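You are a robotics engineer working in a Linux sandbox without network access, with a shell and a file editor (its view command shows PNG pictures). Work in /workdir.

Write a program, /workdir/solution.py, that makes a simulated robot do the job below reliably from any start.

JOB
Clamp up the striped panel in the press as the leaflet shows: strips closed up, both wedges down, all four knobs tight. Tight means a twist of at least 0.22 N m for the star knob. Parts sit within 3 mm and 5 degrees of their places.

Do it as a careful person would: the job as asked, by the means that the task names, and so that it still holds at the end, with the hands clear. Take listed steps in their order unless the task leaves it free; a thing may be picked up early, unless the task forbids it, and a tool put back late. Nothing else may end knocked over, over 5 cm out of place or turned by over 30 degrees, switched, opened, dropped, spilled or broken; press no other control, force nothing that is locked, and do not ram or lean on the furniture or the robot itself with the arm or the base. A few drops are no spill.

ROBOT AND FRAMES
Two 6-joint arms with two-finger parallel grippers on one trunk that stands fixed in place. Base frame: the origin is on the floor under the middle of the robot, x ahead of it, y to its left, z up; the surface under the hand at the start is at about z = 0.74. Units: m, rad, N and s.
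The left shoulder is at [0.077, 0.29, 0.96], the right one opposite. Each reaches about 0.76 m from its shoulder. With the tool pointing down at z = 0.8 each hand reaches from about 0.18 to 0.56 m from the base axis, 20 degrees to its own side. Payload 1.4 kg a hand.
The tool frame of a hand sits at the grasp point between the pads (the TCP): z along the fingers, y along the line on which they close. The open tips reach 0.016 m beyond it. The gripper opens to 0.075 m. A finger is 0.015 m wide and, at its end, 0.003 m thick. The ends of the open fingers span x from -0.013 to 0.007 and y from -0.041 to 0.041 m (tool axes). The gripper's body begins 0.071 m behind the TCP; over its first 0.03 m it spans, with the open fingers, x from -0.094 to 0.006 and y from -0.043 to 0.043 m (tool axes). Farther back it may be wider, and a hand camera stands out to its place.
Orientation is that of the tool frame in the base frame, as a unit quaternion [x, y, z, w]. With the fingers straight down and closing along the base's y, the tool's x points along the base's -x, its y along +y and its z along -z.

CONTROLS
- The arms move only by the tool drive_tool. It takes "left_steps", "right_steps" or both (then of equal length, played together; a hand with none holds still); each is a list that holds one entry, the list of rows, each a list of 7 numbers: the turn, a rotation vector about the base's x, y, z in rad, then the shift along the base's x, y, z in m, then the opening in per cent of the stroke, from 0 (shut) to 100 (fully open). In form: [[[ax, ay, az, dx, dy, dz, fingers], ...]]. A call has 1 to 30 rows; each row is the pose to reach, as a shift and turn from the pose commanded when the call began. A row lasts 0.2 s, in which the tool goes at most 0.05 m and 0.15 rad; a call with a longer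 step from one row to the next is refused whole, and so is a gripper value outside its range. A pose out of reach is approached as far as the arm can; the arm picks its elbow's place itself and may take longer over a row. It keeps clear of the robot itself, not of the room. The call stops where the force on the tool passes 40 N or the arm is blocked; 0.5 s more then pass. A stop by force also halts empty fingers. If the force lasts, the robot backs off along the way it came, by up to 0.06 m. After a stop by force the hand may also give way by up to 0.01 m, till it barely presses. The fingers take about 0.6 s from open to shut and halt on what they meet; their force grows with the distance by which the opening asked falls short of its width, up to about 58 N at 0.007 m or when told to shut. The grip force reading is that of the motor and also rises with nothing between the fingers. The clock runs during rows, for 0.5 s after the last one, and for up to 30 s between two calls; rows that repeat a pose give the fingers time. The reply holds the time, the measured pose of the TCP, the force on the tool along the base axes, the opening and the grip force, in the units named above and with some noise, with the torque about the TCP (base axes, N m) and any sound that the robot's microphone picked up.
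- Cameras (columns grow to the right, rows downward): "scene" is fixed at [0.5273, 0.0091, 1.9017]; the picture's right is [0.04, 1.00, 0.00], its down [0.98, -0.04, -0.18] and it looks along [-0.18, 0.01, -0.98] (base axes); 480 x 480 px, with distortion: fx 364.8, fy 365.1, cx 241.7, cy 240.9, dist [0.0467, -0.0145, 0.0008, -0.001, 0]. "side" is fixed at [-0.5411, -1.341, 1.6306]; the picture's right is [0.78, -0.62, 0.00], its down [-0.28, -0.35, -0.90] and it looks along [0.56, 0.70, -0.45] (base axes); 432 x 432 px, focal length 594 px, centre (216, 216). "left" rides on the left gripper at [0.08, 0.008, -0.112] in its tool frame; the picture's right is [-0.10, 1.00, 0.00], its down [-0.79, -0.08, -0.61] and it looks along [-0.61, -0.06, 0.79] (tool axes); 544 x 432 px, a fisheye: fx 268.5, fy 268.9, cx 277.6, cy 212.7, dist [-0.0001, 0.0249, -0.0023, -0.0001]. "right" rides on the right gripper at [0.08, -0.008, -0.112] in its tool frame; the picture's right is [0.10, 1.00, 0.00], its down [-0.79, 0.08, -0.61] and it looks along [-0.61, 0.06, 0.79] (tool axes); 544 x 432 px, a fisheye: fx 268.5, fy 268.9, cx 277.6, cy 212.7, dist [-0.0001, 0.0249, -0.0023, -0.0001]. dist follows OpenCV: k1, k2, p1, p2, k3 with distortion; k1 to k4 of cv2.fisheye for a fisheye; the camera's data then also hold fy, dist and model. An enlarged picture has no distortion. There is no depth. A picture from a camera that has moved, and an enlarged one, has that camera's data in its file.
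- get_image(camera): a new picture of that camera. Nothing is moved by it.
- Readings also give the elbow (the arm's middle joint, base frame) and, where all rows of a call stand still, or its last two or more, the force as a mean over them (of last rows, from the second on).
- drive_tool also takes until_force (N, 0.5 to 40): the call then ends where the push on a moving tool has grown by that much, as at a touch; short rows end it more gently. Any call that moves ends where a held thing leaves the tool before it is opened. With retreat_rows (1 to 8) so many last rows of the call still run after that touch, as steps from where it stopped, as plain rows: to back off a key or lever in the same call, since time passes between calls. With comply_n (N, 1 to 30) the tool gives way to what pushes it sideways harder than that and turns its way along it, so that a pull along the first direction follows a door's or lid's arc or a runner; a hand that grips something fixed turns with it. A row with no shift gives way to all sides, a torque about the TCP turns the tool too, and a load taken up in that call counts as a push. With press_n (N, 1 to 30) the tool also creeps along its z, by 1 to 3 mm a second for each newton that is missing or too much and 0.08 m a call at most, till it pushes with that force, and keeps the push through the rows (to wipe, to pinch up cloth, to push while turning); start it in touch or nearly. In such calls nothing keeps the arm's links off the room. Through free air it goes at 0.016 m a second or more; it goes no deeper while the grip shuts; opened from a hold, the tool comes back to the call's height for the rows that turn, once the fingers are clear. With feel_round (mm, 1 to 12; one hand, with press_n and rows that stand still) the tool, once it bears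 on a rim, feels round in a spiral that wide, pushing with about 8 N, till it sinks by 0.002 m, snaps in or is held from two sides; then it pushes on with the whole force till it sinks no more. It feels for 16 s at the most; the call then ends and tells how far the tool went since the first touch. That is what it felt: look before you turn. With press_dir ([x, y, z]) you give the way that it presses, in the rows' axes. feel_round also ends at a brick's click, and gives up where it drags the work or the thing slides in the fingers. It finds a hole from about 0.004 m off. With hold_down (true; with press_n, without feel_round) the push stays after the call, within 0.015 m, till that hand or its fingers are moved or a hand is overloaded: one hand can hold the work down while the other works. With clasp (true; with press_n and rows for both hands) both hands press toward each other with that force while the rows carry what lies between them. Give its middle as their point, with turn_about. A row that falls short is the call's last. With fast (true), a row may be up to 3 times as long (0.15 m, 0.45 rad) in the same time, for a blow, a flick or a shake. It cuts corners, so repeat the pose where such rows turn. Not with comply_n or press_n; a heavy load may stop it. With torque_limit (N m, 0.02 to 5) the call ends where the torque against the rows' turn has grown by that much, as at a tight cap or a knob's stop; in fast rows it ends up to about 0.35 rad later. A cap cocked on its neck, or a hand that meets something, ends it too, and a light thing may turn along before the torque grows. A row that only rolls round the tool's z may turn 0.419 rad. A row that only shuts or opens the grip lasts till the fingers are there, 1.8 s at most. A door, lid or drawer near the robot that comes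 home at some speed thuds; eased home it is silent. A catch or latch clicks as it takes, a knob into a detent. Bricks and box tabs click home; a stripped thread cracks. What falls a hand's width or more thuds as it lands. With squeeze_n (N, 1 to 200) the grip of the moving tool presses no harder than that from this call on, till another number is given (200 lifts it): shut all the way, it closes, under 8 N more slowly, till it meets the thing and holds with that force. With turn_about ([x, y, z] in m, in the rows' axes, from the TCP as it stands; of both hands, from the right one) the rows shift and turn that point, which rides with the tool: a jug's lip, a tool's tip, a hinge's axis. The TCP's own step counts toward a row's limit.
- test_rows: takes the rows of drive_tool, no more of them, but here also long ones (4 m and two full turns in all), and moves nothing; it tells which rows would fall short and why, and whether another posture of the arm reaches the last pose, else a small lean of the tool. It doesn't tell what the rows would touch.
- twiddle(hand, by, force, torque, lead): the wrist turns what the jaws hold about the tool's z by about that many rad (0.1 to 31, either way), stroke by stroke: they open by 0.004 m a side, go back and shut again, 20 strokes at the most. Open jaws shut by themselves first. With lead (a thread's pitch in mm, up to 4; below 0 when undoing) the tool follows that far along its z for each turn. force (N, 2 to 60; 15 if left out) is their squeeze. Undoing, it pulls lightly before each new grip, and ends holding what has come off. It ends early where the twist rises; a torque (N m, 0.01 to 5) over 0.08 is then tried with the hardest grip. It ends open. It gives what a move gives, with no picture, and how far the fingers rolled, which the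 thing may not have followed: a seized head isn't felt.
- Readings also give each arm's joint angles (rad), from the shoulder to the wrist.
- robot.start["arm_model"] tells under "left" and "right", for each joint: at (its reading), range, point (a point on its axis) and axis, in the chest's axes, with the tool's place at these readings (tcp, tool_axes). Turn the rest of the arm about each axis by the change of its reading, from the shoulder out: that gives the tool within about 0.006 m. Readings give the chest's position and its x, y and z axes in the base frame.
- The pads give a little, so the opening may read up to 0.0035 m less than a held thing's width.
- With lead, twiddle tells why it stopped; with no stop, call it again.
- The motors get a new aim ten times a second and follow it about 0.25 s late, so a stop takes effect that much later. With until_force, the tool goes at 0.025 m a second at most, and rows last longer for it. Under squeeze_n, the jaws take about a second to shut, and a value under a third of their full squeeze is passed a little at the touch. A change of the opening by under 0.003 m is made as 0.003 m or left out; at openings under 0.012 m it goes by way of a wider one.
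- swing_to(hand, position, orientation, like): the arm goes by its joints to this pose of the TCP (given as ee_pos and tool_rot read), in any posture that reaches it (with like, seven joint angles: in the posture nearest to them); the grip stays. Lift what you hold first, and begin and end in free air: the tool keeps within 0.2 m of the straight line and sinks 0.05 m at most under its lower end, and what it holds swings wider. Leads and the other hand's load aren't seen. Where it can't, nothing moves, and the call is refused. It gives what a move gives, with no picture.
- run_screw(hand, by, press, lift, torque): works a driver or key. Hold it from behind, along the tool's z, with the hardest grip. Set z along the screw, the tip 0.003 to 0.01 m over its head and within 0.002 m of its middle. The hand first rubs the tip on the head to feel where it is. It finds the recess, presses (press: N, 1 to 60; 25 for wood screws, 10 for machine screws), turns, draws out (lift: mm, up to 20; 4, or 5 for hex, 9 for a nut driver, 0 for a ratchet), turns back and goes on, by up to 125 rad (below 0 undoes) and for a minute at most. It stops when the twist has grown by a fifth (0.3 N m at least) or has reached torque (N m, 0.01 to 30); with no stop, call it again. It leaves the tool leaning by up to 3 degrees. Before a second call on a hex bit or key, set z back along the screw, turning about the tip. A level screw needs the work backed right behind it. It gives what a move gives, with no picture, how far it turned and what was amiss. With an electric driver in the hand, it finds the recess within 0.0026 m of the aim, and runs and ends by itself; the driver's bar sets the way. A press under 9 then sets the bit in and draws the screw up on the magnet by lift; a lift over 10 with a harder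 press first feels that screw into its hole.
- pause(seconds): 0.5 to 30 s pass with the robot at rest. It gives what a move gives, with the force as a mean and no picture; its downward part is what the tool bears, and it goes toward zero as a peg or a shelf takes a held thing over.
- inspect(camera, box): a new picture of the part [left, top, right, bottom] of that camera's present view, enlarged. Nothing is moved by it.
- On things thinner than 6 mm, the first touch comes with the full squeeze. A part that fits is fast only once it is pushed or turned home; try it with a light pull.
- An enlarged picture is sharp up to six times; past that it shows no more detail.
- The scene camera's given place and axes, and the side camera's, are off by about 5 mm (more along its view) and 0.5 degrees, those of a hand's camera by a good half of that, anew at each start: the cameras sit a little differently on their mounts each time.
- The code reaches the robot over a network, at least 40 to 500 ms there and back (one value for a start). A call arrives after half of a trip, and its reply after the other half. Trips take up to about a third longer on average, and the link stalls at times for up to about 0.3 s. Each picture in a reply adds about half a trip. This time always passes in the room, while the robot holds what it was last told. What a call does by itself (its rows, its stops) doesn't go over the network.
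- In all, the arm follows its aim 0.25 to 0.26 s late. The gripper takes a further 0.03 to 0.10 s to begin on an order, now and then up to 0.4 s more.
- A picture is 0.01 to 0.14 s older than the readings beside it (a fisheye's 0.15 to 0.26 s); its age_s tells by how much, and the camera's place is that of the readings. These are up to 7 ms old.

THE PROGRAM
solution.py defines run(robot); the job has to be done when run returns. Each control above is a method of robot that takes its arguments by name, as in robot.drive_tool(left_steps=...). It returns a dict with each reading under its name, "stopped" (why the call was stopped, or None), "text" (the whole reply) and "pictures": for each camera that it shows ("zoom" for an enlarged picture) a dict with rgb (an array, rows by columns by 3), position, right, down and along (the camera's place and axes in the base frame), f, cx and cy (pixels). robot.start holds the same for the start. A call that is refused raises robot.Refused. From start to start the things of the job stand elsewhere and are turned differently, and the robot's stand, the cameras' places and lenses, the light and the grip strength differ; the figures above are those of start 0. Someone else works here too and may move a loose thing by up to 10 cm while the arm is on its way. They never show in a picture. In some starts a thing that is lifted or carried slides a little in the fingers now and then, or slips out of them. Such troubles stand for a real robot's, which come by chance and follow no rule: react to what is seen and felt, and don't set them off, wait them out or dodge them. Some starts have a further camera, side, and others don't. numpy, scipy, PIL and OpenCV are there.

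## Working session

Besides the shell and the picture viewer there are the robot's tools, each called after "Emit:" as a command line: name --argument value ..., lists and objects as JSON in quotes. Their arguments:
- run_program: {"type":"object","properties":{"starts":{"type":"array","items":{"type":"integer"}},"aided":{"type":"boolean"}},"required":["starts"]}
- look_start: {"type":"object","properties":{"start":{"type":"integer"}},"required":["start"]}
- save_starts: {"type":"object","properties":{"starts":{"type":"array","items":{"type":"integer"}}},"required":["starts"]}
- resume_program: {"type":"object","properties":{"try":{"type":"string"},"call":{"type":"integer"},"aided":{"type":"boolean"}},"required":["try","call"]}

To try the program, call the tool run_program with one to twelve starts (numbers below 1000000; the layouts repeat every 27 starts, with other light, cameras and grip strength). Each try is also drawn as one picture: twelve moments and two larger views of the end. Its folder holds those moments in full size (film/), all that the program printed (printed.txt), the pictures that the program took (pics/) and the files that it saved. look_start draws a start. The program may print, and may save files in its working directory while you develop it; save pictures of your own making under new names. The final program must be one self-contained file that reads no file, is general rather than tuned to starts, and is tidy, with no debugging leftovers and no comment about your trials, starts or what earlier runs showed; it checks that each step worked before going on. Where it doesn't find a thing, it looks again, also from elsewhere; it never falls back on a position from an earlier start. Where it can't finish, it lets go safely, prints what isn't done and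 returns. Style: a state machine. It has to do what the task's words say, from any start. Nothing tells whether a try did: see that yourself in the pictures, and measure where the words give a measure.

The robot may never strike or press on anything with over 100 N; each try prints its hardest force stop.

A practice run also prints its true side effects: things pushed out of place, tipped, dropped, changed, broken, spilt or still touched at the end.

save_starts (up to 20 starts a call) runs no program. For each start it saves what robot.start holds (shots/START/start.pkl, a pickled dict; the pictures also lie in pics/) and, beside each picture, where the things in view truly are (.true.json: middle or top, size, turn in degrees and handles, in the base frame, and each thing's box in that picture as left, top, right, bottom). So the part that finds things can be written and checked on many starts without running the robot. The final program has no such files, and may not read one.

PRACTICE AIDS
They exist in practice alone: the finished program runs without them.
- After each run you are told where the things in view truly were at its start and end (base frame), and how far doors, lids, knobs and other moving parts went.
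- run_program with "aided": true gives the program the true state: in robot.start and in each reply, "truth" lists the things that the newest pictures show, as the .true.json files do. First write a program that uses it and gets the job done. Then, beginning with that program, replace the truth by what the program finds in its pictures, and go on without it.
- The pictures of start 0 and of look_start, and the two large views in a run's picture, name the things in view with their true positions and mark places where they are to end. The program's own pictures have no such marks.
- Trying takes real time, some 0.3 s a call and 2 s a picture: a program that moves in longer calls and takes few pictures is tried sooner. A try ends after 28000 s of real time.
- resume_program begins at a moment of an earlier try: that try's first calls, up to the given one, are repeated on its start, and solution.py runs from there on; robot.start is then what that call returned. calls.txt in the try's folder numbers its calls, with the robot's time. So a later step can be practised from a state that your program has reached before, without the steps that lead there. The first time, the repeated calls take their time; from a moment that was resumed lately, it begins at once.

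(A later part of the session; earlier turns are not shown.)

Emit:
run_program --starts '[424,426,427,431,436,437,438,439,440,441,442,443]' --aided true

```text
start 424: the program ran to its end; ended at 2262 s after 1302 calls; force stops 0; side effects: none; picture: runs/065_start424/film.png
truly, at the start (base frame, m): wide ash strip middle [0.448, 0.239, 0.749], turned 3.0 degrees; narrow walnut strip middle [0.633, 0.31, 0.749], turned 2.0 degrees; narrow ash strip middle [0.471, -0.25, 0.749], turned 3.0 degrees; wide walnut strip middle [0.494, -0.316, 0.749], turned -1.0 degrees; narrow ash strip middle [0.482, 0.185, 0.749], turned 0.0 degrees; narrow walnut strip middle [0.516, 0.12, 0.749], turned -2.0 degrees; wide ash strip middle [0.42, 0.389, 0.749], turned -174.0 degrees; press wedge middle [0.587, -0.564, 0.763], turned 39.0 degrees; oak clamping bar middle [0.455, -0.388, 0.75], turned -84.0 degrees; press wedge middle [0.63, -0.26, 0.763], turned 14.0 degrees; oak clamping bar middle [0.501, -0.452, 0.75], turned -88.0 degrees; star knob middle [0.428, -0.572, 0.751], turned 99.0 degrees; star knob middle [0.352, -0.583, 0.751], turned 164.0 degrees; star knob middle [0.502, -0.549, 0.751], turned 69.0 degrees; star knob middle [0.757, -0.318, 0.751], turned 64.0 degrees; model divider middle [0.395, -0.673, 0.8], turned -90.0 degrees
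truly, at the end (base frame, m): wide ash strip middle [0.605, -0.069, 0.781], turned -90.0 degrees; narrow walnut strip middle [0.477, -0.069, 0.781], turned -90.0 degrees; narrow ash strip middle [0.554, -0.07, 0.781], turned 90.0 degrees; wide walnut strip middle [0.527, -0.07, 0.781], turned 90.0 degrees; narrow ash strip middle [0.5, -0.069, 0.781], turned -90.0 degrees; narrow walnut strip middle [0.577, -0.07, 0.781], turned -90.0 degrees; wide ash strip middle [0.449, -0.071, 0.781], turned 90.0 degrees; press wedge middle [0.417, -0.17, 0.785], turned -90.0 degrees; oak clamping bar middle [0.516, -0.014, 0.8], turned -90.0 degrees; press wedge middle [0.417, 0.03, 0.785], turned -90.0 degrees; oak clamping bar middle [0.516, -0.125, 0.8], turned -90.0 degrees; star knob middle [0.636, -0.015, 0.821], turned 111.0 degrees; star knob middle [0.394, -0.125, 0.821], turned 144.0 degrees; star knob middle [0.636, -0.125, 0.821], turned -6.0 degrees; star knob middle [0.394, -0.015, 0.821], turned -27.0 degrees; model divider middle [0.395, -0.673, 0.8], turned -90.0 degrees
recovering: the narrow ash does not sit right
recovering: a bar has been moved
done: strips closed up, wedges down, knobs tight at 0.40, 0.63, 1.06, 0.59 N m

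start 426: the program ran to its end; ended at 2298 s after 1231 calls; force stops 0; side effects: none; picture: runs/065_start426/film.png
truly, at the start (base frame, m): wide ash strip middle [0.41, 0.36, 0.749], turned 4.0 degrees; narrow walnut strip middle [0.395, 0.502, 0.749], turned -179.0 degrees; narrow ash strip middle [0.394, -0.166, 0.749], turned 1.0 degrees; wide walnut strip middle [0.44, -0.483, 0.749], turned -9.0 degrees; narrow ash strip middle [0.384, 0.297, 0.749], turned -2.0 degrees; narrow walnut strip middle [0.36, 0.229, 0.749], turned -6.0 degrees; wide ash strip middle [0.44, 0.443, 0.749], turned -178.0 degrees; press wedge middle [0.661, -0.312, 0.763], turned -98.0 degrees; oak clamping bar middle [0.39, -0.283, 0.75], turned -90.0 degrees; press wedge middle [0.609, -0.104, 0.763], turned 67.0 degrees; oak clamping bar middle [0.428, -0.329, 0.75], turned 90.0 degrees; star knob middle [0.251, -0.374, 0.751], turned -174.0 degrees; star knob middle [0.236, 0.037, 0.751], turned 164.0 degrees; star knob middle [0.531, -0.226, 0.751], turned 149.0 degrees; star knob middle [0.249, -0.499, 0.751], turned -109.0 degrees; model divider middle [0.295, -0.573, 0.8], turned -90.0 degrees
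truly, at the end (base frame, m): wide ash strip middle [0.504, 0.03, 0.781], turned -90.0 degrees; narrow walnut strip middle [0.376, 0.03, 0.781], turned 90.0 degrees; narrow ash strip middle [0.453, 0.031, 0.781], turned 90.0 degrees; wide walnut strip middle [0.426, 0.03, 0.781], turned 90.0 degrees; narrow ash strip middle [0.399, 0.03, 0.781], turned -90.0 degrees; narrow walnut strip middle [0.476, 0.03, 0.781], turned -90.0 degrees; wide ash strip middle [0.348, 0.029, 0.781], turned 90.0 degrees; press wedge middle [0.317, -0.069, 0.786], turned -90.0 degrees; oak clamping bar middle [0.416, -0.024, 0.8], turned -90.0 degrees; press wedge middle [0.317, 0.129, 0.786], turned -90.0 degrees; oak clamping bar middle [0.414, 0.086, 0.8], turned 90.0 degrees; star knob middle [0.294, -0.025, 0.821], turned -84.0 degrees; star knob middle [0.294, 0.085, 0.821], turned -73.0 degrees; star knob middle [0.536, -0.025, 0.821], turned 86.0 degrees; star knob middle [0.536, 0.085, 0.821], turned -22.0 degrees; model divider middle [0.295, -0.573, 0.8], turned -90.0 degrees
recovering: the narrow ash is not where it was expected
done: strips closed up, wedges down, knobs tight at 0.65, 0.39, 0.58, 0.87 N m

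start 427: the program ran to its end; ended at 2214 s after 1223 calls; force stops 0; side effects: none; picture: runs/065_start427/film.png
truly, at the start (base frame, m): wide ash strip middle [0.396, 0.347, 0.749], turned 0.0 degrees; narrow walnut strip middle [0.444, 0.43, 0.749], turned -173.0 degrees; narrow ash strip middle [0.43, -0.162, 0.749], turned 7.0 degrees; wide walnut strip middle [0.436, -0.229, 0.749], turned -2.0 degrees; narrow ash strip middle [0.454, 0.292, 0.749], turned 1.0 degrees; narrow walnut strip middle [0.458, 0.222, 0.749], turned -5.0 degrees; wide ash strip middle [0.418, 0.482, 0.749], turned -174.0 degrees; press wedge middle [0.631, -0.181, 0.763], turned -93.0 degrees; oak clamping bar middle [0.415, -0.288, 0.75], turned -92.0 degrees; press wedge middle [0.645, -0.098, 0.763], turned 169.0 degrees; oak clamping bar middle [0.456, -0.37, 0.75], turned -97.0 degrees; star knob middle [0.276, -0.451, 0.751], turned 158.0 degrees; star knob middle [0.536, -0.44, 0.751], turned 94.0 degrees; star knob middle [0.668, -0.32, 0.751], turned -139.0 degrees; star knob middle [0.409, -0.508, 0.751], turned 91.0 degrees
truly, at the end (base frame, m): wide ash strip middle [0.555, 0.031, 0.781], turned -90.0 degrees; narrow walnut strip middle [0.427, 0.03, 0.781], turned 90.0 degrees; narrow ash strip middle [0.45, 0.031, 0.781], turned 90.0 degrees; wide walnut strip middle [0.477, 0.03, 0.781], turned 90.0 degrees; narrow ash strip middle [0.504, 0.03, 0.781], turned -90.0 degrees; narrow walnut strip middle [0.527, 0.031, 0.781], turned -90.0 degrees; wide ash strip middle [0.399, 0.03, 0.781], turned 90.0 degrees; press wedge middle [0.367, -0.07, 0.784], turned -90.0 degrees; oak clamping bar middle [0.466, 0.085, 0.8], turned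 -90.0 degrees; press wedge middle [0.367, 0.13, 0.785], turned -90.0 degrees; oak clamping bar middle [0.465, -0.024, 0.8], turned -90.0 degrees; star knob middle [0.344, -0.025, 0.821], turned -174.0 degrees; star knob middle [0.344, 0.085, 0.821], turned 69.0 degrees; star knob middle [0.586, 0.085, 0.821], turned 154.0 degrees; star knob middle [0.586, -0.025, 0.821], turned 84.0 degrees; model divider middle [0.345, -0.573, 0.8], turned -90.0 degrees
done: strips closed up, wedges down, knobs tight at 0.65, 0.62, 0.81, 0.53 N m

start 431: the program ran to its end; ended at 2406 s after 1274 calls; force stops 0; side effects: none; picture: runs/065_start431/film.png
truly, at the start (base frame, m): wide ash strip middle [0.503, 0.347, 0.749], turned -1.0 degrees; narrow walnut strip middle [0.421, 0.406, 0.749], turned -176.0 degrees; narrow ash strip middle [0.47, -0.154, 0.749], turned 0.0 degrees; wide walnut strip middle [0.47, -0.226, 0.749], turned -3.0 degrees; narrow ash strip middle [0.497, 0.24, 0.749], turned 7.0 degrees; narrow walnut strip middle [0.329, 0.227, 0.749], turned -91.0 degrees; wide ash strip middle [0.498, 0.493, 0.749], turned 180.0 degrees; press wedge middle [0.66, -0.317, 0.763], turned 121.0 degrees; oak clamping bar middle [0.478, -0.291, 0.75], turned -94.0 degrees; press wedge middle [0.695, -0.075, 0.763], turned 95.0 degrees; oak clamping bar middle [0.485, -0.344, 0.75], turned -90.0 degrees; star knob middle [0.576, -0.403, 0.751], turned 105.0 degrees; star knob middle [0.64, -0.458, 0.751], turned -60.0 degrees; star knob middle [0.654, -0.253, 0.751], turned -25.0 degrees; star knob middle [0.358, -0.419, 0.751], turned 116.0 degrees; model divider middle [0.395, -0.573, 0.8], turned -90.0 degrees
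truly, at the end (base frame, m): wide ash strip middle [0.605, 0.031, 0.781], turned -90.0 degrees; narrow walnut strip middle [0.477, 0.029, 0.781], turned 90.0 degrees; narrow ash strip middle [0.5, 0.029, 0.781], turned 90.0 degrees; wide walnut strip middle [0.527, 0.03, 0.781], turned 90.0 degrees; narrow ash strip middle [0.554, 0.03, 0.781], turned -90.0 degrees; narrow walnut strip middle [0.577, 0.031, 0.781], turned -90.0 degrees; wide ash strip middle [0.449, 0.029, 0.781], turned 90.0 degrees; press wedge middle [0.417, -0.069, 0.785], turned -90.0 degrees; oak clamping bar middle [0.515, 0.085, 0.8], turned -90.0 degrees; press wedge middle [0.417, 0.13, 0.785], turned -90.0 degrees; oak clamping bar middle [0.515, -0.026, 0.8], turned -90.0 degrees; star knob middle [0.394, -0.025, 0.821], turned 152.0 degrees; star knob middle [0.394, 0.085, 0.821], turned -63.0 degrees; star knob middle [0.636, -0.025, 0.821], turned -75.0 degrees; star knob middle [0.636, 0.085, 0.821], turned 111.0 degrees; model divider middle [0.395, -0.573, 0.8], turned -90.0 degrees
done: strips closed up, wedges down, knobs tight at 0.82, 0.58, 0.59, 0.66 N m

start 436: the program ran to its end; ended at 2222 s after 1229 calls; force stops 0; side effects: none; picture: runs/065_start436/film.png
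truly, at the start (base frame, m): wide ash strip middle [0.372, 0.379, 0.749], turned -17.0 degrees; narrow walnut strip middle [0.649, 0.431, 0.749], turned 172.0 degrees; narrow ash strip middle [0.439, -0.158, 0.749], turned 7.0 degrees; wide walnut strip middle [0.444, -0.229, 0.749], turned 3.0 degrees; narrow ash strip middle [0.402, 0.234, 0.749], turned 1.0 degrees; narrow walnut strip middle [0.287, 0.04, 0.749], turned 86.0 degrees; wide ash strip middle [0.53, 0.478, 0.749], turned -175.0 degrees; press wedge middle [0.694, -0.266, 0.763], turned -178.0 degrees; oak clamping bar middle [0.393, -0.299, 0.75], turned -91.0 degrees; press wedge middle [0.363, -0.462, 0.763], turned -2.0 degrees; oak clamping bar middle [0.442, -0.349, 0.75], turned -90.0 degrees; star knob middle [0.326, -0.407, 0.751], turned -108.0 degrees; star knob middle [0.683, -0.33, 0.751], turned 79.0 degrees; star knob middle [0.524, -0.428, 0.751], turned -29.0 degrees; star knob middle [0.273, -0.187, 0.751], turned -5.0 degrees; model divider middle [0.345, -0.573, 0.8], turned -90.0 degrees
truly, at the end (base frame, m): wide ash strip middle [0.555, 0.031, 0.781], turned -90.0 degrees; narrow walnut strip middle [0.427, 0.031, 0.781], turned 90.0 degrees; narrow ash strip middle [0.45, 0.031, 0.781], turned 90.0 degrees; wide walnut strip middle [0.477, 0.029, 0.781], turned 90.0 degrees; narrow ash strip middle [0.504, 0.03, 0.781], turned -90.0 degrees; narrow walnut strip middle [0.527, 0.03, 0.781], turned 90.0 degrees; wide ash strip middle [0.399, 0.029, 0.781], turned 90.0 degrees; press wedge middle [0.367, 0.131, 0.785], turned -90.0 degrees; oak clamping bar middle [0.466, -0.024, 0.8], turned -90.0 degrees; press wedge middle [0.367, -0.07, 0.786], turned -90.0 degrees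; oak clamping bar middle [0.464, 0.085, 0.8], turned -90.0 degrees; star knob middle [0.344, -0.025, 0.821], turned -70.0 degrees; star knob middle [0.586, 0.085, 0.821], turned 17.0 degrees; star knob middle [0.344, 0.085, 0.821], turned -51.0 degrees; star knob middle [0.586, -0.025, 0.821], turned 174.0 degrees; model divider middle [0.345, -0.573, 0.8], turned -90.0 degrees
recovering: the wedge is not where it was expected
done: strips closed up, wedges down, knobs tight at 0.58, 0.45, 0.73, 0.60 N m

start 437: the program ran to its end; ended at 2342 s after 1267 calls; force stops 1, the hardest at 40 N; side effects: none; picture: runs/065_start437/film.png
truly, at the start (base frame, m): wide ash strip middle [0.42, 0.236, 0.749], turned -1.0 degrees; narrow walnut strip middle [0.445, 0.296, 0.749], turned -176.0 degrees; narrow ash strip middle [0.432, -0.259, 0.749], turned 5.0 degrees; wide walnut strip middle [0.42, -0.328, 0.749], turned -2.0 degrees; narrow ash strip middle [0.432, 0.185, 0.749], turned 0.0 degrees; narrow walnut strip middle [0.386, 0.131, 0.749], turned 5.0 degrees; wide ash strip middle [0.399, 0.391, 0.749], turned 177.0 degrees; press wedge middle [0.599, -0.292, 0.763], turned -133.0 degrees; oak clamping bar middle [0.491, -0.383, 0.75], turned -90.0 degrees; press wedge middle [0.782, -0.308, 0.763], turned 73.0 degrees; oak clamping bar middle [0.422, -0.49, 0.75], turned -79.0 degrees; star knob middle [0.252, -0.235, 0.751], turned -101.0 degrees; star knob middle [0.284, -0.411, 0.751], turned -119.0 degrees; star knob middle [0.368, -0.579, 0.751], turned 47.0 degrees; star knob middle [0.536, -0.577, 0.751], turned -14.0 degrees
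truly, at the end (base frame, m): wide ash strip middle [0.555, -0.069, 0.781], turned -90.0 degrees; narrow walnut strip middle [0.427, -0.069, 0.781], turned 90.0 degrees; narrow ash strip middle [0.504, -0.069, 0.781], turned 90.0 degrees; wide walnut strip middle [0.477, -0.07, 0.781], turned 90.0 degrees; narrow ash strip middle [0.45, -0.07, 0.781], turned -90.0 degrees; narrow walnut strip middle [0.527, -0.07, 0.781], turned 90.0 degrees; wide ash strip middle [0.399, -0.071, 0.781], turned 90.0 degrees; press wedge middle [0.367, -0.169, 0.786], turned -90.0 degrees; oak clamping bar middle [0.465, -0.125, 0.8], turned -90.0 degrees; press wedge middle [0.367, 0.03, 0.783], turned -90.0 degrees; oak clamping bar middle [0.465, -0.015, 0.8], turned -90.0 degrees; star knob middle [0.344, -0.125, 0.821], turned -61.0 degrees; star knob middle [0.586, -0.015, 0.821], turned 166.0 degrees; star knob middle [0.586, -0.125, 0.821], turned -24.0 degrees; star knob middle [0.344, -0.015, 0.821], turned 1.0 degrees; model divider middle [0.345, -0.673, 0.8], turned -90.0 degrees
recovering: no way to bring a wedge to its place
recovering: the right arm stopped: stopped (right hand): the force on the tool passed its limit at 40 N (the readings are from after the stop); the commanded pose is now the measured one
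recovering: a wedge has been moved
recovering: the wedge is not where it was expected
done: strips closed up, wedges down, knobs tight at 0.37, 0.59, 0.86, 0.56 N m

start 438: the program ran to its end; ended at 2768 s after 1256 calls; force stops 0; side effects: none; picture: runs/065_start438/film.png
truly, at the start (base frame, m): wide ash strip middle [0.467, 0.288, 0.749], turned -1.0 degrees; narrow walnut strip middle [0.599, 0.356, 0.749], turned 6.0 degrees; narrow ash strip middle [0.477, -0.2, 0.749], turned 1.0 degrees; wide walnut strip middle [0.327, -0.046, 0.749], turned 85.0 degrees; narrow ash strip middle [0.492, 0.229, 0.749], turned 1.0 degrees; narrow walnut strip middle [0.481, 0.179, 0.749], turned 1.0 degrees; wide ash strip middle [0.427, 0.429, 0.749], turned -175.0 degrees; press wedge middle [0.553, -0.263, 0.763], turned -12.0 degrees; oak clamping bar middle [0.462, -0.317, 0.75], turned -90.0 degrees; press wedge middle [0.639, -0.311, 0.763], turned 88.0 degrees; oak clamping bar middle [0.466, -0.376, 0.75], turned -93.0 degrees; star knob middle [0.394, -0.443, 0.751], turned 98.0 degrees; star knob middle [0.461, -0.541, 0.751], turned -35.0 degrees; star knob middle [0.452, -0.454, 0.751], turned 175.0 degrees; star knob middle [0.595, -0.473, 0.751], turned 18.0 degrees; model divider middle [0.395, -0.623, 0.8], turned -90.0 degrees
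truly, at the end (base frame, m): wide ash strip middle [0.605, -0.019, 0.781], turned -90.0 degrees; narrow walnut strip middle [0.477, -0.02, 0.781], turned -90.0 degrees; narrow ash strip middle [0.554, -0.019, 0.781], turned 90.0 degrees; wide walnut strip middle [0.527, -0.02, 0.781], turned 90.0 degrees; narrow ash strip middle [0.5, -0.02, 0.781], turned -90.0 degrees; narrow walnut strip middle [0.577, -0.019, 0.781], turned -90.0 degrees; wide ash strip middle [0.449, -0.02, 0.781], turned 90.0 degrees; press wedge middle [0.417, -0.119, 0.783], turned -90.0 degrees; oak clamping bar middle [0.516, 0.035, 0.8], turned -90.0 degrees; press wedge middle [0.417, 0.08, 0.786], turned -90.0 degrees; oak clamping bar middle [0.516, -0.075, 0.8], turned -90.0 degrees; star knob middle [0.636, 0.035, 0.821], turned 0.0 degrees; star knob middle [0.636, -0.075, 0.821], turned -65.0 degrees; star knob middle [0.394, -0.075, 0.821], turned 165.0 degrees; star knob middle [0.394, 0.035, 0.821], turned -6.0 degrees; model divider middle [0.395, -0.623, 0.8], turned -90.0 degrees
recovering: a narrow walnut has been moved
done: strips closed up, wedges down, knobs tight at 0.53, 0.69, 0.80, 0.48 N m

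start 439: the program ran to its end; ended at 2226 s after 1105 calls; force stops 0; side effects: none; picture: runs/065_start439/film.png
truly, at the start (base frame, m): wide ash strip middle [0.37, 0.293, 0.749], turned 0.0 degrees; narrow walnut strip middle [0.466, 0.355, 0.749], turned 166.0 degrees; narrow ash strip middle [0.393, -0.245, 0.749], turned -8.0 degrees; wide walnut strip middle [0.255, -0.412, 0.749], turned -92.0 degrees; narrow ash strip middle [0.382, 0.235, 0.749], turned 0.0 degrees; narrow walnut strip middle [0.347, 0.168, 0.749], turned 11.0 degrees; wide ash strip middle [0.381, 0.433, 0.749], turned 179.0 degrees; press wedge middle [0.488, -0.377, 0.763], turned -51.0 degrees; oak clamping bar middle [0.566, -0.542, 0.75], turned -97.0 degrees; press wedge middle [0.637, -0.317, 0.763], turned 79.0 degrees; oak clamping bar middle [0.557, -0.346, 0.75], turned 1.0 degrees; star knob middle [0.338, -0.495, 0.751], turned -116.0 degrees; star knob middle [0.694, -0.332, 0.751], turned -52.0 degrees; star knob middle [0.34, -0.353, 0.751], turned -85.0 degrees; star knob middle [0.424, -0.315, 0.751], turned 8.0 degrees; model divider middle [0.295, -0.623, 0.8], turned -90.0 degrees
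truly, at the end (base frame, m): wide ash strip middle [0.505, -0.02, 0.781], turned -90.0 degrees; narrow walnut strip middle [0.377, -0.02, 0.781], turned 90.0 degrees; narrow ash strip middle [0.4, -0.02, 0.781], turned 90.0 degrees; wide walnut strip middle [0.427, -0.021, 0.781], turned 90.0 degrees; narrow ash strip middle [0.454, -0.02, 0.781], turned -90.0 degrees; narrow walnut strip middle [0.477, -0.019, 0.781], turned -90.0 degrees; wide ash strip middle [0.349, -0.021, 0.781], turned 90.0 degrees; press wedge middle [0.317, -0.118, 0.785], turned -90.0 degrees; oak clamping bar middle [0.415, 0.035, 0.8], turned -90.0 degrees; press wedge middle [0.317, 0.081, 0.786], turned -90.0 degrees; oak clamping bar middle [0.415, -0.075, 0.8], turned 90.0 degrees; star knob middle [0.536, 0.035, 0.821], turned 164.0 degrees; star knob middle [0.294, 0.035, 0.821], turned -42.0 degrees; star knob middle [0.536, -0.075, 0.821], turned 135.0 degrees; star knob middle [0.294, -0.075, 0.821], turned 40.0 degrees; model divider middle [0.295, -0.623, 0.8], turned -90.0 degrees
done: strips closed up, wedges down, knobs tight at 0.42, 0.39, 0.84, 0.59 N m

start 440: the program ran to its end; ended at 2496 s after 1189 calls; force stops 0; side effects: none; picture: runs/065_start440/film.png
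truly, at the start (base frame, m): wide ash strip middle [0.387, 0.3, 0.749], turned 5.0 degrees; narrow walnut strip middle [0.389, 0.373, 0.749], turned -4.0 degrees; narrow ash strip middle [0.429, -0.205, 0.749], turned -3.0 degrees; wide walnut strip middle [0.437, -0.277, 0.749], turned 5.0 degrees; narrow ash strip middle [0.415, 0.223, 0.749], turned 2.0 degrees; narrow walnut strip middle [0.607, 0.26, 0.749], turned -83.0 degrees; wide ash strip middle [0.415, 0.435, 0.749], turned 178.0 degrees; press wedge middle [0.605, -0.432, 0.763], turned 128.0 degrees; oak clamping bar middle [0.4, -0.345, 0.75], turned -87.0 degrees; press wedge middle [0.445, -0.543, 0.763], turned 30.0 degrees; oak clamping bar middle [0.419, -0.409, 0.75], turned -87.0 degrees; star knob middle [0.42, -0.479, 0.751], turned 72.0 degrees; star knob middle [0.328, -0.545, 0.751], turned -15.0 degrees; star knob middle [0.623, -0.245, 0.751], turned -80.0 degrees; star knob middle [0.623, -0.316, 0.751], turned 174.0 degrees; model divider middle [0.345, -0.623, 0.8], turned -90.0 degrees
truly, at the end (base frame, m): wide ash strip middle [0.555, -0.019, 0.781], turned -90.0 degrees; narrow walnut strip middle [0.527, -0.02, 0.781], turned -90.0 degrees; narrow ash strip middle [0.504, -0.02, 0.781], turned 90.0 degrees; wide walnut strip middle [0.477, -0.02, 0.781], turned 90.0 degrees; narrow ash strip middle [0.45, -0.02, 0.781], turned -90.0 degrees; narrow walnut strip middle [0.427, -0.02, 0.781], turned -90.0 degrees; wide ash strip middle [0.399, -0.021, 0.781], turned 90.0 degrees; press wedge middle [0.367, 0.08, 0.785], turned -90.0 degrees; oak clamping bar middle [0.466, -0.074, 0.8], turned -90.0 degrees; press wedge middle [0.367, -0.12, 0.784], turned -90.0 degrees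; oak clamping bar middle [0.465, 0.035, 0.8], turned -90.0 degrees; star knob middle [0.586, -0.075, 0.821], turned -48.0 degrees; star knob middle [0.344, 0.035, 0.821], turned 165.0 degrees; star knob middle [0.586, 0.035, 0.821], turned -149.0 degrees; star knob middle [0.344, -0.075, 0.821], turned 144.0 degrees; model divider middle [0.345, -0.623, 0.8], turned -90.0 degrees
done: strips closed up, wedges down, knobs tight at 0.61, 0.39, 0.71, 0.62 N m

start 441: the program ran to its end; ended at 2360 s after 1129 calls; force stops 0; side effects: none; picture: runs/065_start441/film.png
truly, at the start (base frame, m): wide ash strip middle [0.389, 0.245, 0.749], turned -3.0 degrees; narrow walnut strip middle [0.373, 0.333, 0.749], turned 9.0 degrees; narrow ash strip middle [0.514, -0.281, 0.749], turned 3.0 degrees; wide walnut strip middle [0.44, -0.335, 0.749], turned 0.0 degrees; narrow ash strip middle [0.432, 0.185, 0.749], turned 0.0 degrees; narrow walnut strip middle [0.47, 0.13, 0.749], turned -5.0 degrees; wide ash strip middle [0.454, 0.383, 0.749], turned -179.0 degrees; press wedge middle [0.662, -0.169, 0.763], turned -6.0 degrees; oak clamping bar middle [0.433, -0.391, 0.75], turned -87.0 degrees; press wedge middle [0.722, -0.435, 0.763], turned -92.0 degrees; oak clamping bar middle [0.461, -0.474, 0.75], turned -83.0 degrees; star knob middle [0.265, -0.331, 0.751], turned 111.0 degrees; star knob middle [0.683, -0.494, 0.751], turned 162.0 degrees; star knob middle [0.408, -0.585, 0.751], turned 140.0 degrees; star knob middle [0.273, -0.472, 0.751], turned 24.0 degrees
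truly, at the end (base frame, m): wide ash strip middle [0.555, -0.07, 0.781], turned -90.0 degrees; narrow walnut strip middle [0.427, -0.07, 0.781], turned -90.0 degrees; narrow ash strip middle [0.504, -0.069, 0.781], turned 90.0 degrees; wide walnut strip middle [0.477, -0.07, 0.781], turned 90.0 degrees; narrow ash strip middle [0.45, -0.071, 0.781], turned -90.0 degrees; narrow walnut strip middle [0.527, -0.069, 0.781], turned -90.0 degrees; wide ash strip middle [0.399, -0.071, 0.781], turned 90.0 degrees; press wedge middle [0.367, 0.03, 0.785], turned -90.0 degrees; oak clamping bar middle [0.465, -0.015, 0.8], turned -90.0 degrees; press wedge middle [0.367, -0.169, 0.783], turned -90.0 degrees; oak clamping bar middle [0.464, -0.125, 0.8], turned -90.0 degrees; star knob middle [0.344, -0.125, 0.821], turned -135.0 degrees; star knob middle [0.344, -0.015, 0.821], turned -175.0 degrees; star knob middle [0.586, -0.125, 0.821], turned 39.0 degrees; star knob middle [0.586, -0.015, 0.821], turned -68.0 degrees; model divider middle [0.345, -0.673, 0.8], turned -90.0 degrees
recovering: a wide walnut has been moved
done: strips closed up, wedges down, knobs tight at 0.60, 0.46, 0.86, 0.51 N m

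start 442: the program ran to its end; ended at 2265 s after 1223 calls; force stops 0; side effects: none; picture: runs/065_start442/film.png
truly, at the start (base frame, m): wide ash strip middle [0.324, 0.386, 0.749], turned 1.0 degrees; narrow walnut strip middle [0.39, 0.262, 0.749], turned -180.0 degrees; narrow ash strip middle [0.448, -0.103, 0.749], turned -1.0 degrees; wide walnut strip middle [0.401, -0.171, 0.749], turned 3.0 degrees; narrow ash strip middle [0.36, 0.312, 0.749], turned 2.0 degrees; narrow walnut strip middle [0.419, 0.438, 0.749], turned -2.0 degrees; wide ash strip middle [0.51, 0.495, 0.749], turned -177.0 degrees; press wedge middle [0.675, -0.257, 0.763], turned -12.0 degrees; oak clamping bar middle [0.351, -0.232, 0.75], turned -92.0 degrees; press wedge middle [0.319, -0.366, 0.763], turned -28.0 degrees; oak clamping bar middle [0.335, -0.289, 0.75], turned -94.0 degrees; star knob middle [0.387, -0.462, 0.751], turned 21.0 degrees; star knob middle [0.505, -0.298, 0.751], turned -93.0 degrees; star knob middle [0.259, -0.45, 0.751], turned 89.0 degrees; star knob middle [0.574, -0.25, 0.751], turned -146.0 degrees; model divider middle [0.295, -0.523, 0.8], turned -90.0 degrees
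truly, at the end (base frame, m): wide ash strip middle [0.504, 0.08, 0.781], turned -90.0 degrees; narrow walnut strip middle [0.476, 0.081, 0.781], turned 90.0 degrees; narrow ash strip middle [0.399, 0.081, 0.781], turned 90.0 degrees; wide walnut strip middle [0.426, 0.079, 0.781], turned 90.0 degrees; narrow ash strip middle [0.453, 0.081, 0.781], turned -90.0 degrees; narrow walnut strip middle [0.377, 0.08, 0.781], turned -90.0 degrees; wide ash strip middle [0.349, 0.079, 0.781], turned 90.0 degrees; press wedge middle [0.317, 0.18, 0.787], turned -90.0 degrees; oak clamping bar middle [0.416, 0.026, 0.8], turned -90.0 degrees; press wedge middle [0.317, -0.019, 0.785], turned -90.0 degrees; oak clamping bar middle [0.415, 0.135, 0.8], turned -90.0 degrees; star knob middle [0.536, 0.025, 0.821], turned 56.0 degrees; star knob middle [0.294, 0.025, 0.821], turned -42.0 degrees; star knob middle [0.294, 0.135, 0.821], turned 154.0 degrees; star knob middle [0.536, 0.135, 0.821], turned 171.0 degrees; model divider middle [0.295, -0.523, 0.8], turned -90.0 degrees
recovering: the wide ash is not where it was expected
done: strips closed up, wedges down, knobs tight at 0.59, 0.76, 0.77, 0.43 N m

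start 443: the program ran to its end; ended at 2170 s after 1234 calls; force stops 0; side effects: none; picture: runs/065_start443/film.png
truly, at the start (base frame, m): wide ash strip middle [0.42, 0.4, 0.749], turned 5.0 degrees; narrow walnut strip middle [0.479, 0.49, 0.749], turned 176.0 degrees; narrow ash strip middle [0.48, -0.098, 0.749], turned 2.0 degrees; wide walnut strip middle [0.444, -0.168, 0.749], turned -1.0 degrees; narrow ash strip middle [0.457, 0.338, 0.749], turned -2.0 degrees; narrow walnut strip middle [0.473, 0.268, 0.749], turned -2.0 degrees; wide ash strip middle [0.472, 0.542, 0.749], turned -175.0 degrees; press wedge middle [0.33, -0.01, 0.763], turned -38.0 degrees; oak clamping bar middle [0.436, -0.246, 0.75], turned -88.0 degrees; press wedge middle [0.535, -0.412, 0.763], turned 163.0 degrees; oak clamping bar middle [0.484, -0.3, 0.75], turned -87.0 degrees; star knob middle [0.407, -0.36, 0.751], turned 177.0 degrees; star knob middle [0.472, -0.37, 0.751], turned 87.0 degrees; star knob middle [0.729, -0.32, 0.751], turned -49.0 degrees; star knob middle [0.804, -0.228, 0.751], turned -115.0 degrees; model divider middle [0.395, -0.523, 0.8], turned -90.0 degrees
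truly, at the end (base frame, m): wide ash strip middle [0.605, 0.081, 0.781], turned -90.0 degrees; narrow walnut strip middle [0.477, 0.081, 0.781], turned 90.0 degrees; narrow ash strip middle [0.5, 0.081, 0.781], turned -90.0 degrees; wide walnut strip middle [0.527, 0.081, 0.781], turned -90.0 degrees; narrow ash strip middle [0.554, 0.081, 0.781], turned -90.0 degrees; narrow walnut strip middle [0.577, 0.08, 0.781], turned -90.0 degrees; wide ash strip middle [0.449, 0.08, 0.781], turned 90.0 degrees; press wedge middle [0.417, 0.179, 0.785], turned -90.0 degrees; oak clamping bar middle [0.516, 0.136, 0.8], turned -90.0 degrees; press wedge middle [0.417, -0.018, 0.785], turned -90.0 degrees; oak clamping bar middle [0.515, 0.025, 0.8], turned -90.0 degrees; star knob middle [0.636, 0.135, 0.821], turned 142.0 degrees; star knob middle [0.394, 0.025, 0.821], turned 123.0 degrees; star knob middle [0.636, 0.025, 0.821], turned -125.0 degrees; star knob middle [0.394, 0.135, 0.821], turned 176.0 degrees; model divider middle [0.395, -0.523, 0.8], turned -90.0 degrees
done: strips closed up, wedges down, knobs tight at 0.51, 0.56, 0.70, 0.56 N m
```

```bash
cd /workdir; grep -h "^SLOPE" runs/065_start*/notes.txt | cut -c1-100; grep -v "guess\|^move\|still\|^CALL" runs/065_start437/notes.txt | cut -c1-200 | awk '/STATE SET_WEDGE/{c++} c>=2' | awk '/STATE DRIVE/{exit} {print}' | grep -v "^look\|grasp change" | head -120
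```

```text
SLOPE right 0.75 0.47 147 turned by 0 [ 0.6  -0.57  0.74]
SLOPE right 0.68 0.48 147 turned by 0 [ 0.64 -0.27  0.74]
SLOPE right 0.82 0.35 147 turned by 0 [ 0.52 -0.3   0.74]
SLOPE right 0.66 0.34 147 turned by 0 [ 0.57 -0.3   0.74]
SLOPE right 0.56 0.34 147 turned by 0 [ 0.66 -0.31  0.74]
SLOPE right 0.75 0.42 147 turned by 0 [ 0.61 -0.1   0.74]
SLOPE right 0.75 0.33 147 turned by 0 [ 0.62 -0.3   0.74]
SLOPE right 0.93 0.39 147 turned by 0 [ 0.52 -0.15  0.74]
SLOPE right 0.75 0.39 147 turned by 0 [ 0.66 -0.1   0.74]
SLOPE right 0.82 0.46 147 turned by 0 [ 0.64 -0.18  0.74]
SLOPE right 0.93 0.5 147 turned by 0 [ 0.7  -0.07  0.74]
SLOPE right 0.92 0.45 147 turned by 0 [ 0.66 -0.32  0.74]
SLOPE right 0.91 0.41 147 turned by 0 [ 0.52 -0.2   0.74]
SLOPE right 0.87 0.37 147 turned by 0 [ 0.37 -0.2   0.74]
SLOPE right 0.55 0.36 147 turned by 0 [ 0.37 -0.45  0.74]
SLOPE right 0.79 0.42 147 turned by 0 [ 0.37 -0.45  0.74]
SLOPE right 0.53 0.34 147 turned by 0 [ 0.37 -0.45  0.74]
SLOPE right 0.75 0.45 147 turned by 0 [ 0.37 -0.45  0.74]
SLOPE left 0.82 0.35 147 turned by 0 [0.38 0.25 0.74]
SLOPE right 0.59 0.34 147 turned by 0 [ 0.61 -0.28  0.74]
SLOPE right 0.94 0.43 147 turned by 0 [ 0.32 -0.25  0.74]
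SLOPE right 0.94 0.41 147 turned by 0 [ 0.32 -0.25  0.74]
SLOPE right 0.83 0.47 147 turned by 0 [ 0.65 -0.32  0.74]
SLOPE right 0.75 0.43 147 turned by 0 [ 0.56 -0.27  0.74]
SLOPE right 0.85 0.47 147 turned by 0 [ 0.52 -0.25  0.74]
SLOPE right 0.85 0.49 147 turned by 0 [ 0.63 -0.34  0.74]
SLOPE right 0.82 0.46 147 turned by 0 [ 0.48 -0.39  0.74]
SLOPE right 0.85 0.45 147 turned by 0 [ 0.47 -0.4   0.74]
SLOPE right 0.86 0.39 147 turned by 0 [ 0.62 -0.43  0.74]
SLOPE right 0.93 0.5 147 turned by 0 [ 0.46 -0.54  0.74]
SLOPE right 0.83 0.46 147 turned by 0 [ 0.47 -0.25  0.74]
SLOPE right 0.95 0.41 147 turned by 0 [ 0.57 -0.25  0.74]
SLOPE right 0.92 0.39 147 turned by 0 [ 0.73 -0.44  0.74]
SLOPE right 0.79 0.42 147 turned by 0 [ 0.67 -0.17  0.74]
SLOPE right 0.92 0.41 147 turned by 0 [ 0.58 -0.25  0.74]
SLOPE right 0.79 0.38 147 turned by 0 [ 0.31 -0.37  0.74]
SLOPE right 0.7 0.31 147 turned by 0 [ 0.67 -0.26  0.74]
SLOPE right 0.9 0.41 147 turned by 0 [ 0.32 -0.15  0.74]
SLOPE right 0.91 0.38 147 turned by 0 [ 0.53 -0.43  0.74]
SLOPE right 0.82 0.42 147 turned by 0 [ 0.32 -0.02  0.74]
STATE SET_WEDGE 334 519.3
  pic 73
FETCH wedge right lean 1.05 rough cost 0.7674 0 [ 0.79 -0.3   0.74] 0.0 (array([ 0.37, -0.3 ,  0.74]), 0.0)
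  pic 74
pick wedge seen off [ 0.66 -0.35  0.    0.    0.   -1.  ] 0.66
gripped wedge 0.0288 0.0392 off [-2.08 -0.01 -0.57]
  retry wedge 0.3398 0.0368
  pic 75
TROUBLE no way to bring a wedge to its place
STATE RECOVER 350 547.6
STATE SURVEY 353 554.2
SURVEY [('press', 0), ('leaflet', 0), ('bar', 1.9), ('bar', 1.7), ('knob', 1.7), ('knob', 1.7), ('knob', 1.6), ('wedge', 1.8), ('knob', 1.3), ('stranger', 0), ('stranger', 0)]
MISSING [] 
STATE SET_WEDGE 365 563.5
FETCH wedge right lean 0.99  cost 2.0301 1.9474 [ 0.79 -0.3   0.74] 0.0 (array([ 0.52, -0.25,  0.74]), 0.0)
  pic 76
pick wedge seen off [ 5.3  -0.39  0.    0.    0.   11.64] 0.89
TROUBLE the right arm stopped: stopped (right hand): the force on the tool passed its limit at 40 N (the readings are from after the stop); the commanded pose is now the measured one
STATE RECOVER 375 594.3
STATE SURVEY 377 594.3
SURVEY [('press', 0), ('leaflet', 0), ('bar', 1.9), ('bar', 1.7), ('knob', 1.7), ('knob', 1.7), ('knob', 1.6), ('wedge', 1.6), ('knob', 1.3), ('stranger', 0), ('stranger', 0)]
MISSING [] 
STATE SET_WEDGE 389 603.4
FETCH wedge right lean 0.99  cost 2.123 1.9402 [ 0.79 -0.3   0.74] 0.0 (array([ 0.52, -0.25,  0.74]), 0.0)
  any rest wedge 0.6055 0.3984
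  pic 77
FETCH wedge right lean 1.05 rough cost 0.8834 1.3047 [ 0.8  -0.3   0.79] 3.1 (array([ 0.32, -0.25,  0.79]), 3.1)
  pic 78
pick wedge seen off [-0.1   0.25  0.    0.    0.   -0.15] 0.76
gripped wedge 0.0293 0.03 off [ 2.88 -0.2   0.39]
  pic 79
  pic 80
  any rest wedge 0.5208 0.3066
  retry wedge 0.5208 0.3066
  pic 81
FETCH wedge right lean -0.6  cost 0 1.3986 [ 0.32 -0.25  0.79] 3.1 (array([ 0.35, -0.32,  0.75]), 1.6)
  retry wedge 0.4797 0.2518
  pic 82
pick wedge seen off [  2.03  -3.02   0.     0.    -0.   -13.88] 0.37
TROUBLE a wedge has been moved
STATE RECOVER 422 697.2
STATE SURVEY 425 699.3
SURVEY [('press', 0), ('leaflet', 0), ('bar', 1.9), ('bar', 1.7), ('knob', 1.7), ('knob', 1.7), ('knob', 1.6), ('wedge', 1.6), ('knob', 1.2), ('stranger', 0), ('stranger', 0)]
MISSING [] 
STATE SET_WEDGE 436 704.1
  pic 83
SLOPE right 0.94 0.43 147 turned by 0 [ 0.32 -0.25  0.74]
FETCH wedge right lean 0.15  cost 0 0 [ 0.32 -0.25  0.74] 0.0 (array([ 0.32, -0.25,  0.74]), 0.0)
  pic 84
pick wedge seen off [0.63 0.47 0.   0.   0.   5.44] 0.86
gripped wedge 0.029 0.03 off [ 0.32  0.45 -0.04]
  pic 85
  pic 86
  pic 87
SLOPE right 0.94 0.41 147 turned by 0 [ 0.32 -0.25  0.74]
FETCH wedge right lean 0.15  cost 0 0 [ 0.32 -0.25  0.74] 0.0 direct
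  pic 88
pick wedge seen off [ -0.44   0.9    0.     0.     0.   -34.84] 0.84
gripped wedge 0.029 0.03 off [-0.1   0.5   0.12]
  pic 89
  pic 90
  pic 91
  wedge miss [1.01 0.74 0.  ] [-2.2   0.63  8.67 -2.79]
  pic 92
  wedge miss [ 0.7  -0.39 -0.  ] [ 0.01 -1.16  4.04  1.71]
  pic 93
  wedge in [-100.18  100.23   42.52]
  retry wedge 0.1529 0.0063
  pic 94
TROUBLE the wedge is not where it was expected
STATE RECOVER 491 788.6
STATE SURVEY 493 788.6
SURVEY [('press', 0), ('leaflet', 0), ('bar', 1.9), ('bar', 1.7), ('knob', 1.7), ('knob', 1.7), ('knob', 1.6), ('knob', 1.3), ('stranger', 0), ('stranger', 0)]
MISSING [] 
STATE SET_WEDGE 504 797.6
FETCH wedge left lean 0.15  cost 0 0 [0.37 0.04 0.77] 0.0 direct
  retry wedge 0.5764 0.1967
  pic 95
pick wedge seen off [   2.94   -2.52   -9.72 -201.66  -13.53  -46.37] 0.59
gripped wedge 0.029 0.03 off [ 0.29 -0.79  0.4 ]
  pic 96
  pic 97
  pic 98
  wedge miss [ 0.07 -1.04  0.  ] [-1.03  0.65  0.37  6.33]
  pic 99
  wedge miss [-0.05 -0.05 -0.  ] [ 0.79 -2.13 -0.27 -2.04]
  pic 100
  wedge in [-100.93   99.87   41.15]
  retry wedge 0.4933 0.2563
  pic 101
SITS wedge [-0.3, 1.3, 0.0, -45.3, -2.2, 0.8]
SITS wedge [-0.3, 1.3, 0.0, -45.3, -2.2, 0.8]
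```

```bash
cd /workdir; grep -v "guess" runs/065_start437/notes.txt | cut -c1-230 | awk '/pic 73/{c=1} c' | awk '/pic 77/{exit} {print}' | grep -v "^CALL\|SURVEY \[" ; sed -n 368,378p runs/065_start437/calls.txt | cut -c1-250
```

```text
  pic 73
FETCH wedge right lean 1.05 rough cost 0.7674 0 [ 0.79 -0.3   0.74] 0.0 (array([ 0.37, -0.3 ,  0.74]), 0.0)
move right 7 dq [-2.39 -3.16 18.7  -5.77  3.94  2.52] dp [-2.81 -1.97 -4.82] F [-7.  -0.3  1.7] [0.05 0.05 0.1 ] w 0.055
look right agree 0.7347 cam [-0.49  0.06 -0.28  0.15  0.66  0.03] [('wedge', 147, 0.73, 0.59)]
  pic 74
pick wedge seen off [ 0.66 -0.35  0.    0.    0.   -1.  ] 0.66
move right 4 dq [ 0.63  0.33 -3.69 -5.6   1.73 -2.15] dp [ 1.74 -0.06  2.32] F [-11.8   0.3   1.4] [ 0.   -0.11 -0.07] w 0.055
move right 4 dq [  0.31  -1.59 -12.06  10.34  -0.46  -1.98] dp [1.5  0.07 4.26] F [-0.4 -0.3  1.1] [-0.02  0.07 -0.06] w 0.055
gripped wedge 0.0288 0.0392 off [-2.08 -0.01 -0.57]
move right 3 dq [ -0.11   8.27 -12.53   8.4   -2.2    2.67] dp [ 0.22  0.4  -1.77] F [ 8.   0.  -3.6] [-0.06  0.04 -0.02] w 0.0288
  retry wedge 0.3398 0.0368
look right agree 0.6221 cam [0. 0. 0. 0. 0. 0.] [('wedge', 100, 0.62, 0.2)]
  pic 75
  grasp change [  -2.21   -1.53    3.69 -346.69  187.88 -190.14]
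move right 3 dq [ 0.43 -2.37  5.88  1.2   0.38  0.39] dp [-1.17  0.33 -1.08] F [-9.9  0.8  2.6] [-0.05  0.01  0.  ] w 0.0288
TROUBLE no way to bring a wedge to its place
STATE RECOVER 350 547.6
STATE SURVEY 353 554.2
move right 31 dq [ -0.87  -5.11  -0.61  -1.39  -1.42 -10.11] dp [-0.35 -0.28  0.67] F [ 0.1 -1.7  1.7] [ 0.09 -0.03  0.01] w 0.0509
MISSING [] 
STATE SET_WEDGE 365 563.5
FETCH wedge right lean 0.99  cost 2.0301 1.9474 [ 0.79 -0.3   0.74] 0.0 (array([ 0.52, -0.25,  0.74]), 0.0)
  still moving [0.07 0.21 0.65] 0.6929
move right 27 dq [ 2.28  7.8  14.27 -7.85  0.81  3.67] dp [-2.8   1.86 -9.86] F [0.8 0.6 0.6] [ 0.    0.07 -0.05] w 0.0458
look right agree 0.9206 cam [-0.28 -0.04  0.06 -0.05  0.22  0.01] [('wedge', 102, 0.92, 0.85)]
  pic 76
pick wedge seen off [ 5.3  -0.39  0.    0.    0.   11.64] 0.89
move right 4 dq [  0.63   8.82  25.29 -13.66   0.82   3.26] dp [ -4.64   0.87 -14.17] F [-1.5 -0.3  0.4] [ 0.02  0.01 -0.06] w 0.0458
TROUBLE the right arm stopped: stopped (right hand): the force on the tool passed its limit at 40 N (the readings are from after the stop); the commanded pose is now the measured one
STATE RECOVER 375 594.3
STATE SURVEY 377 594.3
move right 29 dq [ 23.16 -23.8  -48.21  33.92   0.63  10.94] dp [ 3.62 -0.46 14.41] F [ 0.4 -0.7  1.1] [ 0.09 -0.02 -0.01] w 0.0458
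MISSING [] 
STATE SET_WEDGE 389 603.4
FETCH wedge right lean 0.99  cost 2.123 1.9402 [ 0.79 -0.3   0.74] 0.0 (array([ 0.52, -0.25,  0.74]), 0.0)
move right 27 dq [  0.75   3.91 -12.86  13.7   -3.75  -1.08] dp [-0.22  1.09  0.5 ] F [-2.5  0.2  0.2] [ 0.02  0.05 -0.05] w 0.0458
  any rest wedge 0.6055 0.3984
look right agree 0.7809 cam [-0.02 -0.01  0.01  0.02  0.    0.  ] [('wedge', 137, 0.78, 0.63)]
368 585.9 s pause
369 587.1 s pause
370 588.2 s pause
371 588.4 s get_image
372 590.0 s drive_tool
373 591.2 s pause
374 592.8 s drive_tool
375 594.3 s pause
376 594.5 s get_image
377 594.7 s get_image
378 601.5 s drive_tool
```

View /workdir/runs/065_start437/m075.jpg

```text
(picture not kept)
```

View /workdir/runs/065_start437/m094.jpg

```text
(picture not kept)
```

```bash
cd /workdir; cat tmp/w4.py; python tmp/w4.py 065
```

```text
import glob,re,sys,numpy as np
rows=[]
for f in sorted(sum([glob.glob(f'runs/{r}_start*/notes.txt') for r in sys.argv[1:]],[])):
    L=open(f).read().splitlines()
    slack=None; w=[]; cur=None; truths=[]
    for l in L:
        if l.startswith('strip 6 short'):
            slack=[float(x) for x in re.search(r'slack \[([^\]]*)\]',l).group(1).split()]
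        if l.startswith('STATE SET_WEDGE'): cur=dict(ins=[],sits=0,miss=0,ys=[]); w.append(cur)
        if l.startswith('STATE DRIVE'): cur=None
        if cur is not None:
            if 'wedge miss' in l: cur['miss']+=1
            if 'wedge in' in l: cur['ins'].append([float(x) for x in re.search(r'\[([^\]]*)\]',l).group(1).split()])
            if l.startswith('SITS wedge'): cur['sits']+=1
        if l.startswith('TRUTH'):
            we=[[int(v) for v in m.split(',')] for m in re.findall(r'we\[([^\]]*)\]',l)]
            truths.append(sorted(we,key=lambda p:p[1]))
    w=[c for c in w if c['sits']]
    if len(w)!=2 or len(truths)<1 or len(truths[0])!=2: print(f,'skip',len(w),len(truths)); continue
    for i in range(2):
        exp=45.5+(slack[i]-0.5)/0.1556
        z=[t[i][2] if len(t)==2 else 0 for t in truths]
        print(f[5:17],'RL'[i],'slack %.1f'%slack[i],'exp %.0f'%exp,'z',z,'lost %.1f'%((exp-z[0])*0.1556),'straighten',w[i]['sits']-2,'miss',w[i]['miss'],'in',np.round(w[i]['ins'],1).tolist())
        rows.append((i,slack[i],z[0],w[i]['sits']-2))
r=np.array(rows)
for i in (0,1):
  for s in (0,1,2):
    m=(r[:,0]==i)&(np.minimum(r[:,3],2)==s)
    if m.any(): print('side',i,'straighten',s,'n',m.sum(),'lost',np.mean(r[m,1]-0.5-(r[m,2]-45.5)*.1556).round(2),'sunk',(r[m,2]<=44).sum())
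065_start424 R slack 3.3 exp 63 z [58, 46, 46, 46, 45] lost 0.9 straighten 0 miss 1 in [[-100.7, -100.5, 40.3]]
065_start424 L slack 3.5 exp 65 z [59, 46, 46, 46, 45] lost 0.9 straighten 0 miss 1 in [[-101.3, 100.2, 40.5]]
065_start426 R slack 2.9 exp 61 z [54, 46, 46, 46] lost 1.1 straighten 0 miss 1 in [[-100.5, -99.3, 40.2]]
065_start426 L slack 2.5 exp 58 z [53, 47, 47, 46] lost 0.8 straighten 0 miss 1 in [[-100.8, 98.8, 40.5]]
065_start427 R slack 3.2 exp 63 z [57, 45, 45, 44] lost 0.9 straighten 0 miss 3 in [[-101.2, -99.8, 37.7]]
065_start427 L slack 3.5 exp 65 z [60, 46, 46, 45] lost 0.8 straighten 0 miss 2 in [[-100.8, 100.2, 40.1]]
065_start431 R slack 3.0 exp 62 z [54, 46, 46, 45] lost 1.2 straighten 0 miss 2 in [[-101.3, -99.2, 39.6]]
065_start431 L slack 3.0 exp 62 z [57, 46, 46, 45] lost 0.7 straighten 0 miss 1 in [[-101.5, 100.8, 37.5]]
065_start436 R slack 2.5 exp 58 z [51, 46, 46, 46] lost 1.1 straighten 1 miss 2 in [[-101.3, -99.3, 40.8]]
065_start436 L slack 2.6 exp 59 z [54, 46, 46, 45] lost 0.8 straighten 0 miss 2 in [[-100.3, 100.9, 40.1]]
065_start437 R slack 3.3 exp 64 z [57, 47, 47, 46] lost 1.0 straighten 0 miss 4 in [[-101.6, -100.3, 39.1]]
065_start437 L slack 1.8 exp 54 z [43, 43, 43, 43] lost 1.6 straighten 0 miss 2 in [[-100.9, 99.9, 41.2]]
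065_start438 R slack 2.3 exp 57 z [47, 45, 45, 43] lost 1.6 straighten 0 miss 1 in [[-100.7, -99.0, 40.4]]
065_start438 L slack 2.4 exp 58 z [51, 47, 47, 46] lost 1.0 straighten 1 miss 5 in [[-100.9, 99.0, 40.2]]
065_start439 R slack 3.3 exp 63 z [47, 46, 46, 45] lost 2.6 straighten 0 miss 4 in [[-101.2, -99.2, 39.1]]
065_start439 L slack 2.2 exp 56 z [50, 47, 47, 46] lost 1.0 straighten 0 miss 2 in [[-101.1, 101.3, 39.7]]
065_start440 R slack 2.8 exp 61 z [53, 45, 45, 44] lost 1.2 straighten 0 miss 2 in [[-100.7, -100.1, 40.1]]
065_start440 L slack 2.8 exp 60 z [55, 46, 46, 45] lost 0.8 straighten 0 miss 2 in [[-100.7, 100.2, 37.9]]
065_start441 R slack 2.6 exp 59 z [44, 43, 43, 43] lost 2.3 straighten 0 miss 2 in [[-101.2, -99.6, 38.3]]
065_start441 L slack 2.5 exp 58 z [51, 46, 46, 45] lost 1.1 straighten 1 miss 1 in [[-101.3, 100.3, 40.2]]
065_start442 R slack 3.2 exp 63 z [56, 45, 45, 45] lost 1.1 straighten 0 miss 1 in [[-101.6, -99.1, 41.4]]
065_start442 L slack 3.0 exp 62 z [55, 47, 47, 47] lost 1.0 straighten 0 miss 2 in [[-100.9, 101.1, 38.5]]
065_start443 R slack 2.8 exp 60 z [54, 46, 46, 45] lost 1.0 straighten 0 miss 2 in [[-101.2, -98.7, 41.0]]
065_start443 L slack 3.3 exp 63 z [58, 46, 46, 45] lost 0.8 straighten 0 miss 1 in [[-100.9, 100.0, 39.9]]
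side 0 straighten 0 n 11 lost 1.35 sunk 1
side 0 straighten 1 n 1 lost 1.13 sunk 0
side 1 straighten 0 n 10 lost 0.93 sunk 1
side 1 straighten 1 n 2 lost 1.08 sunk 0
```

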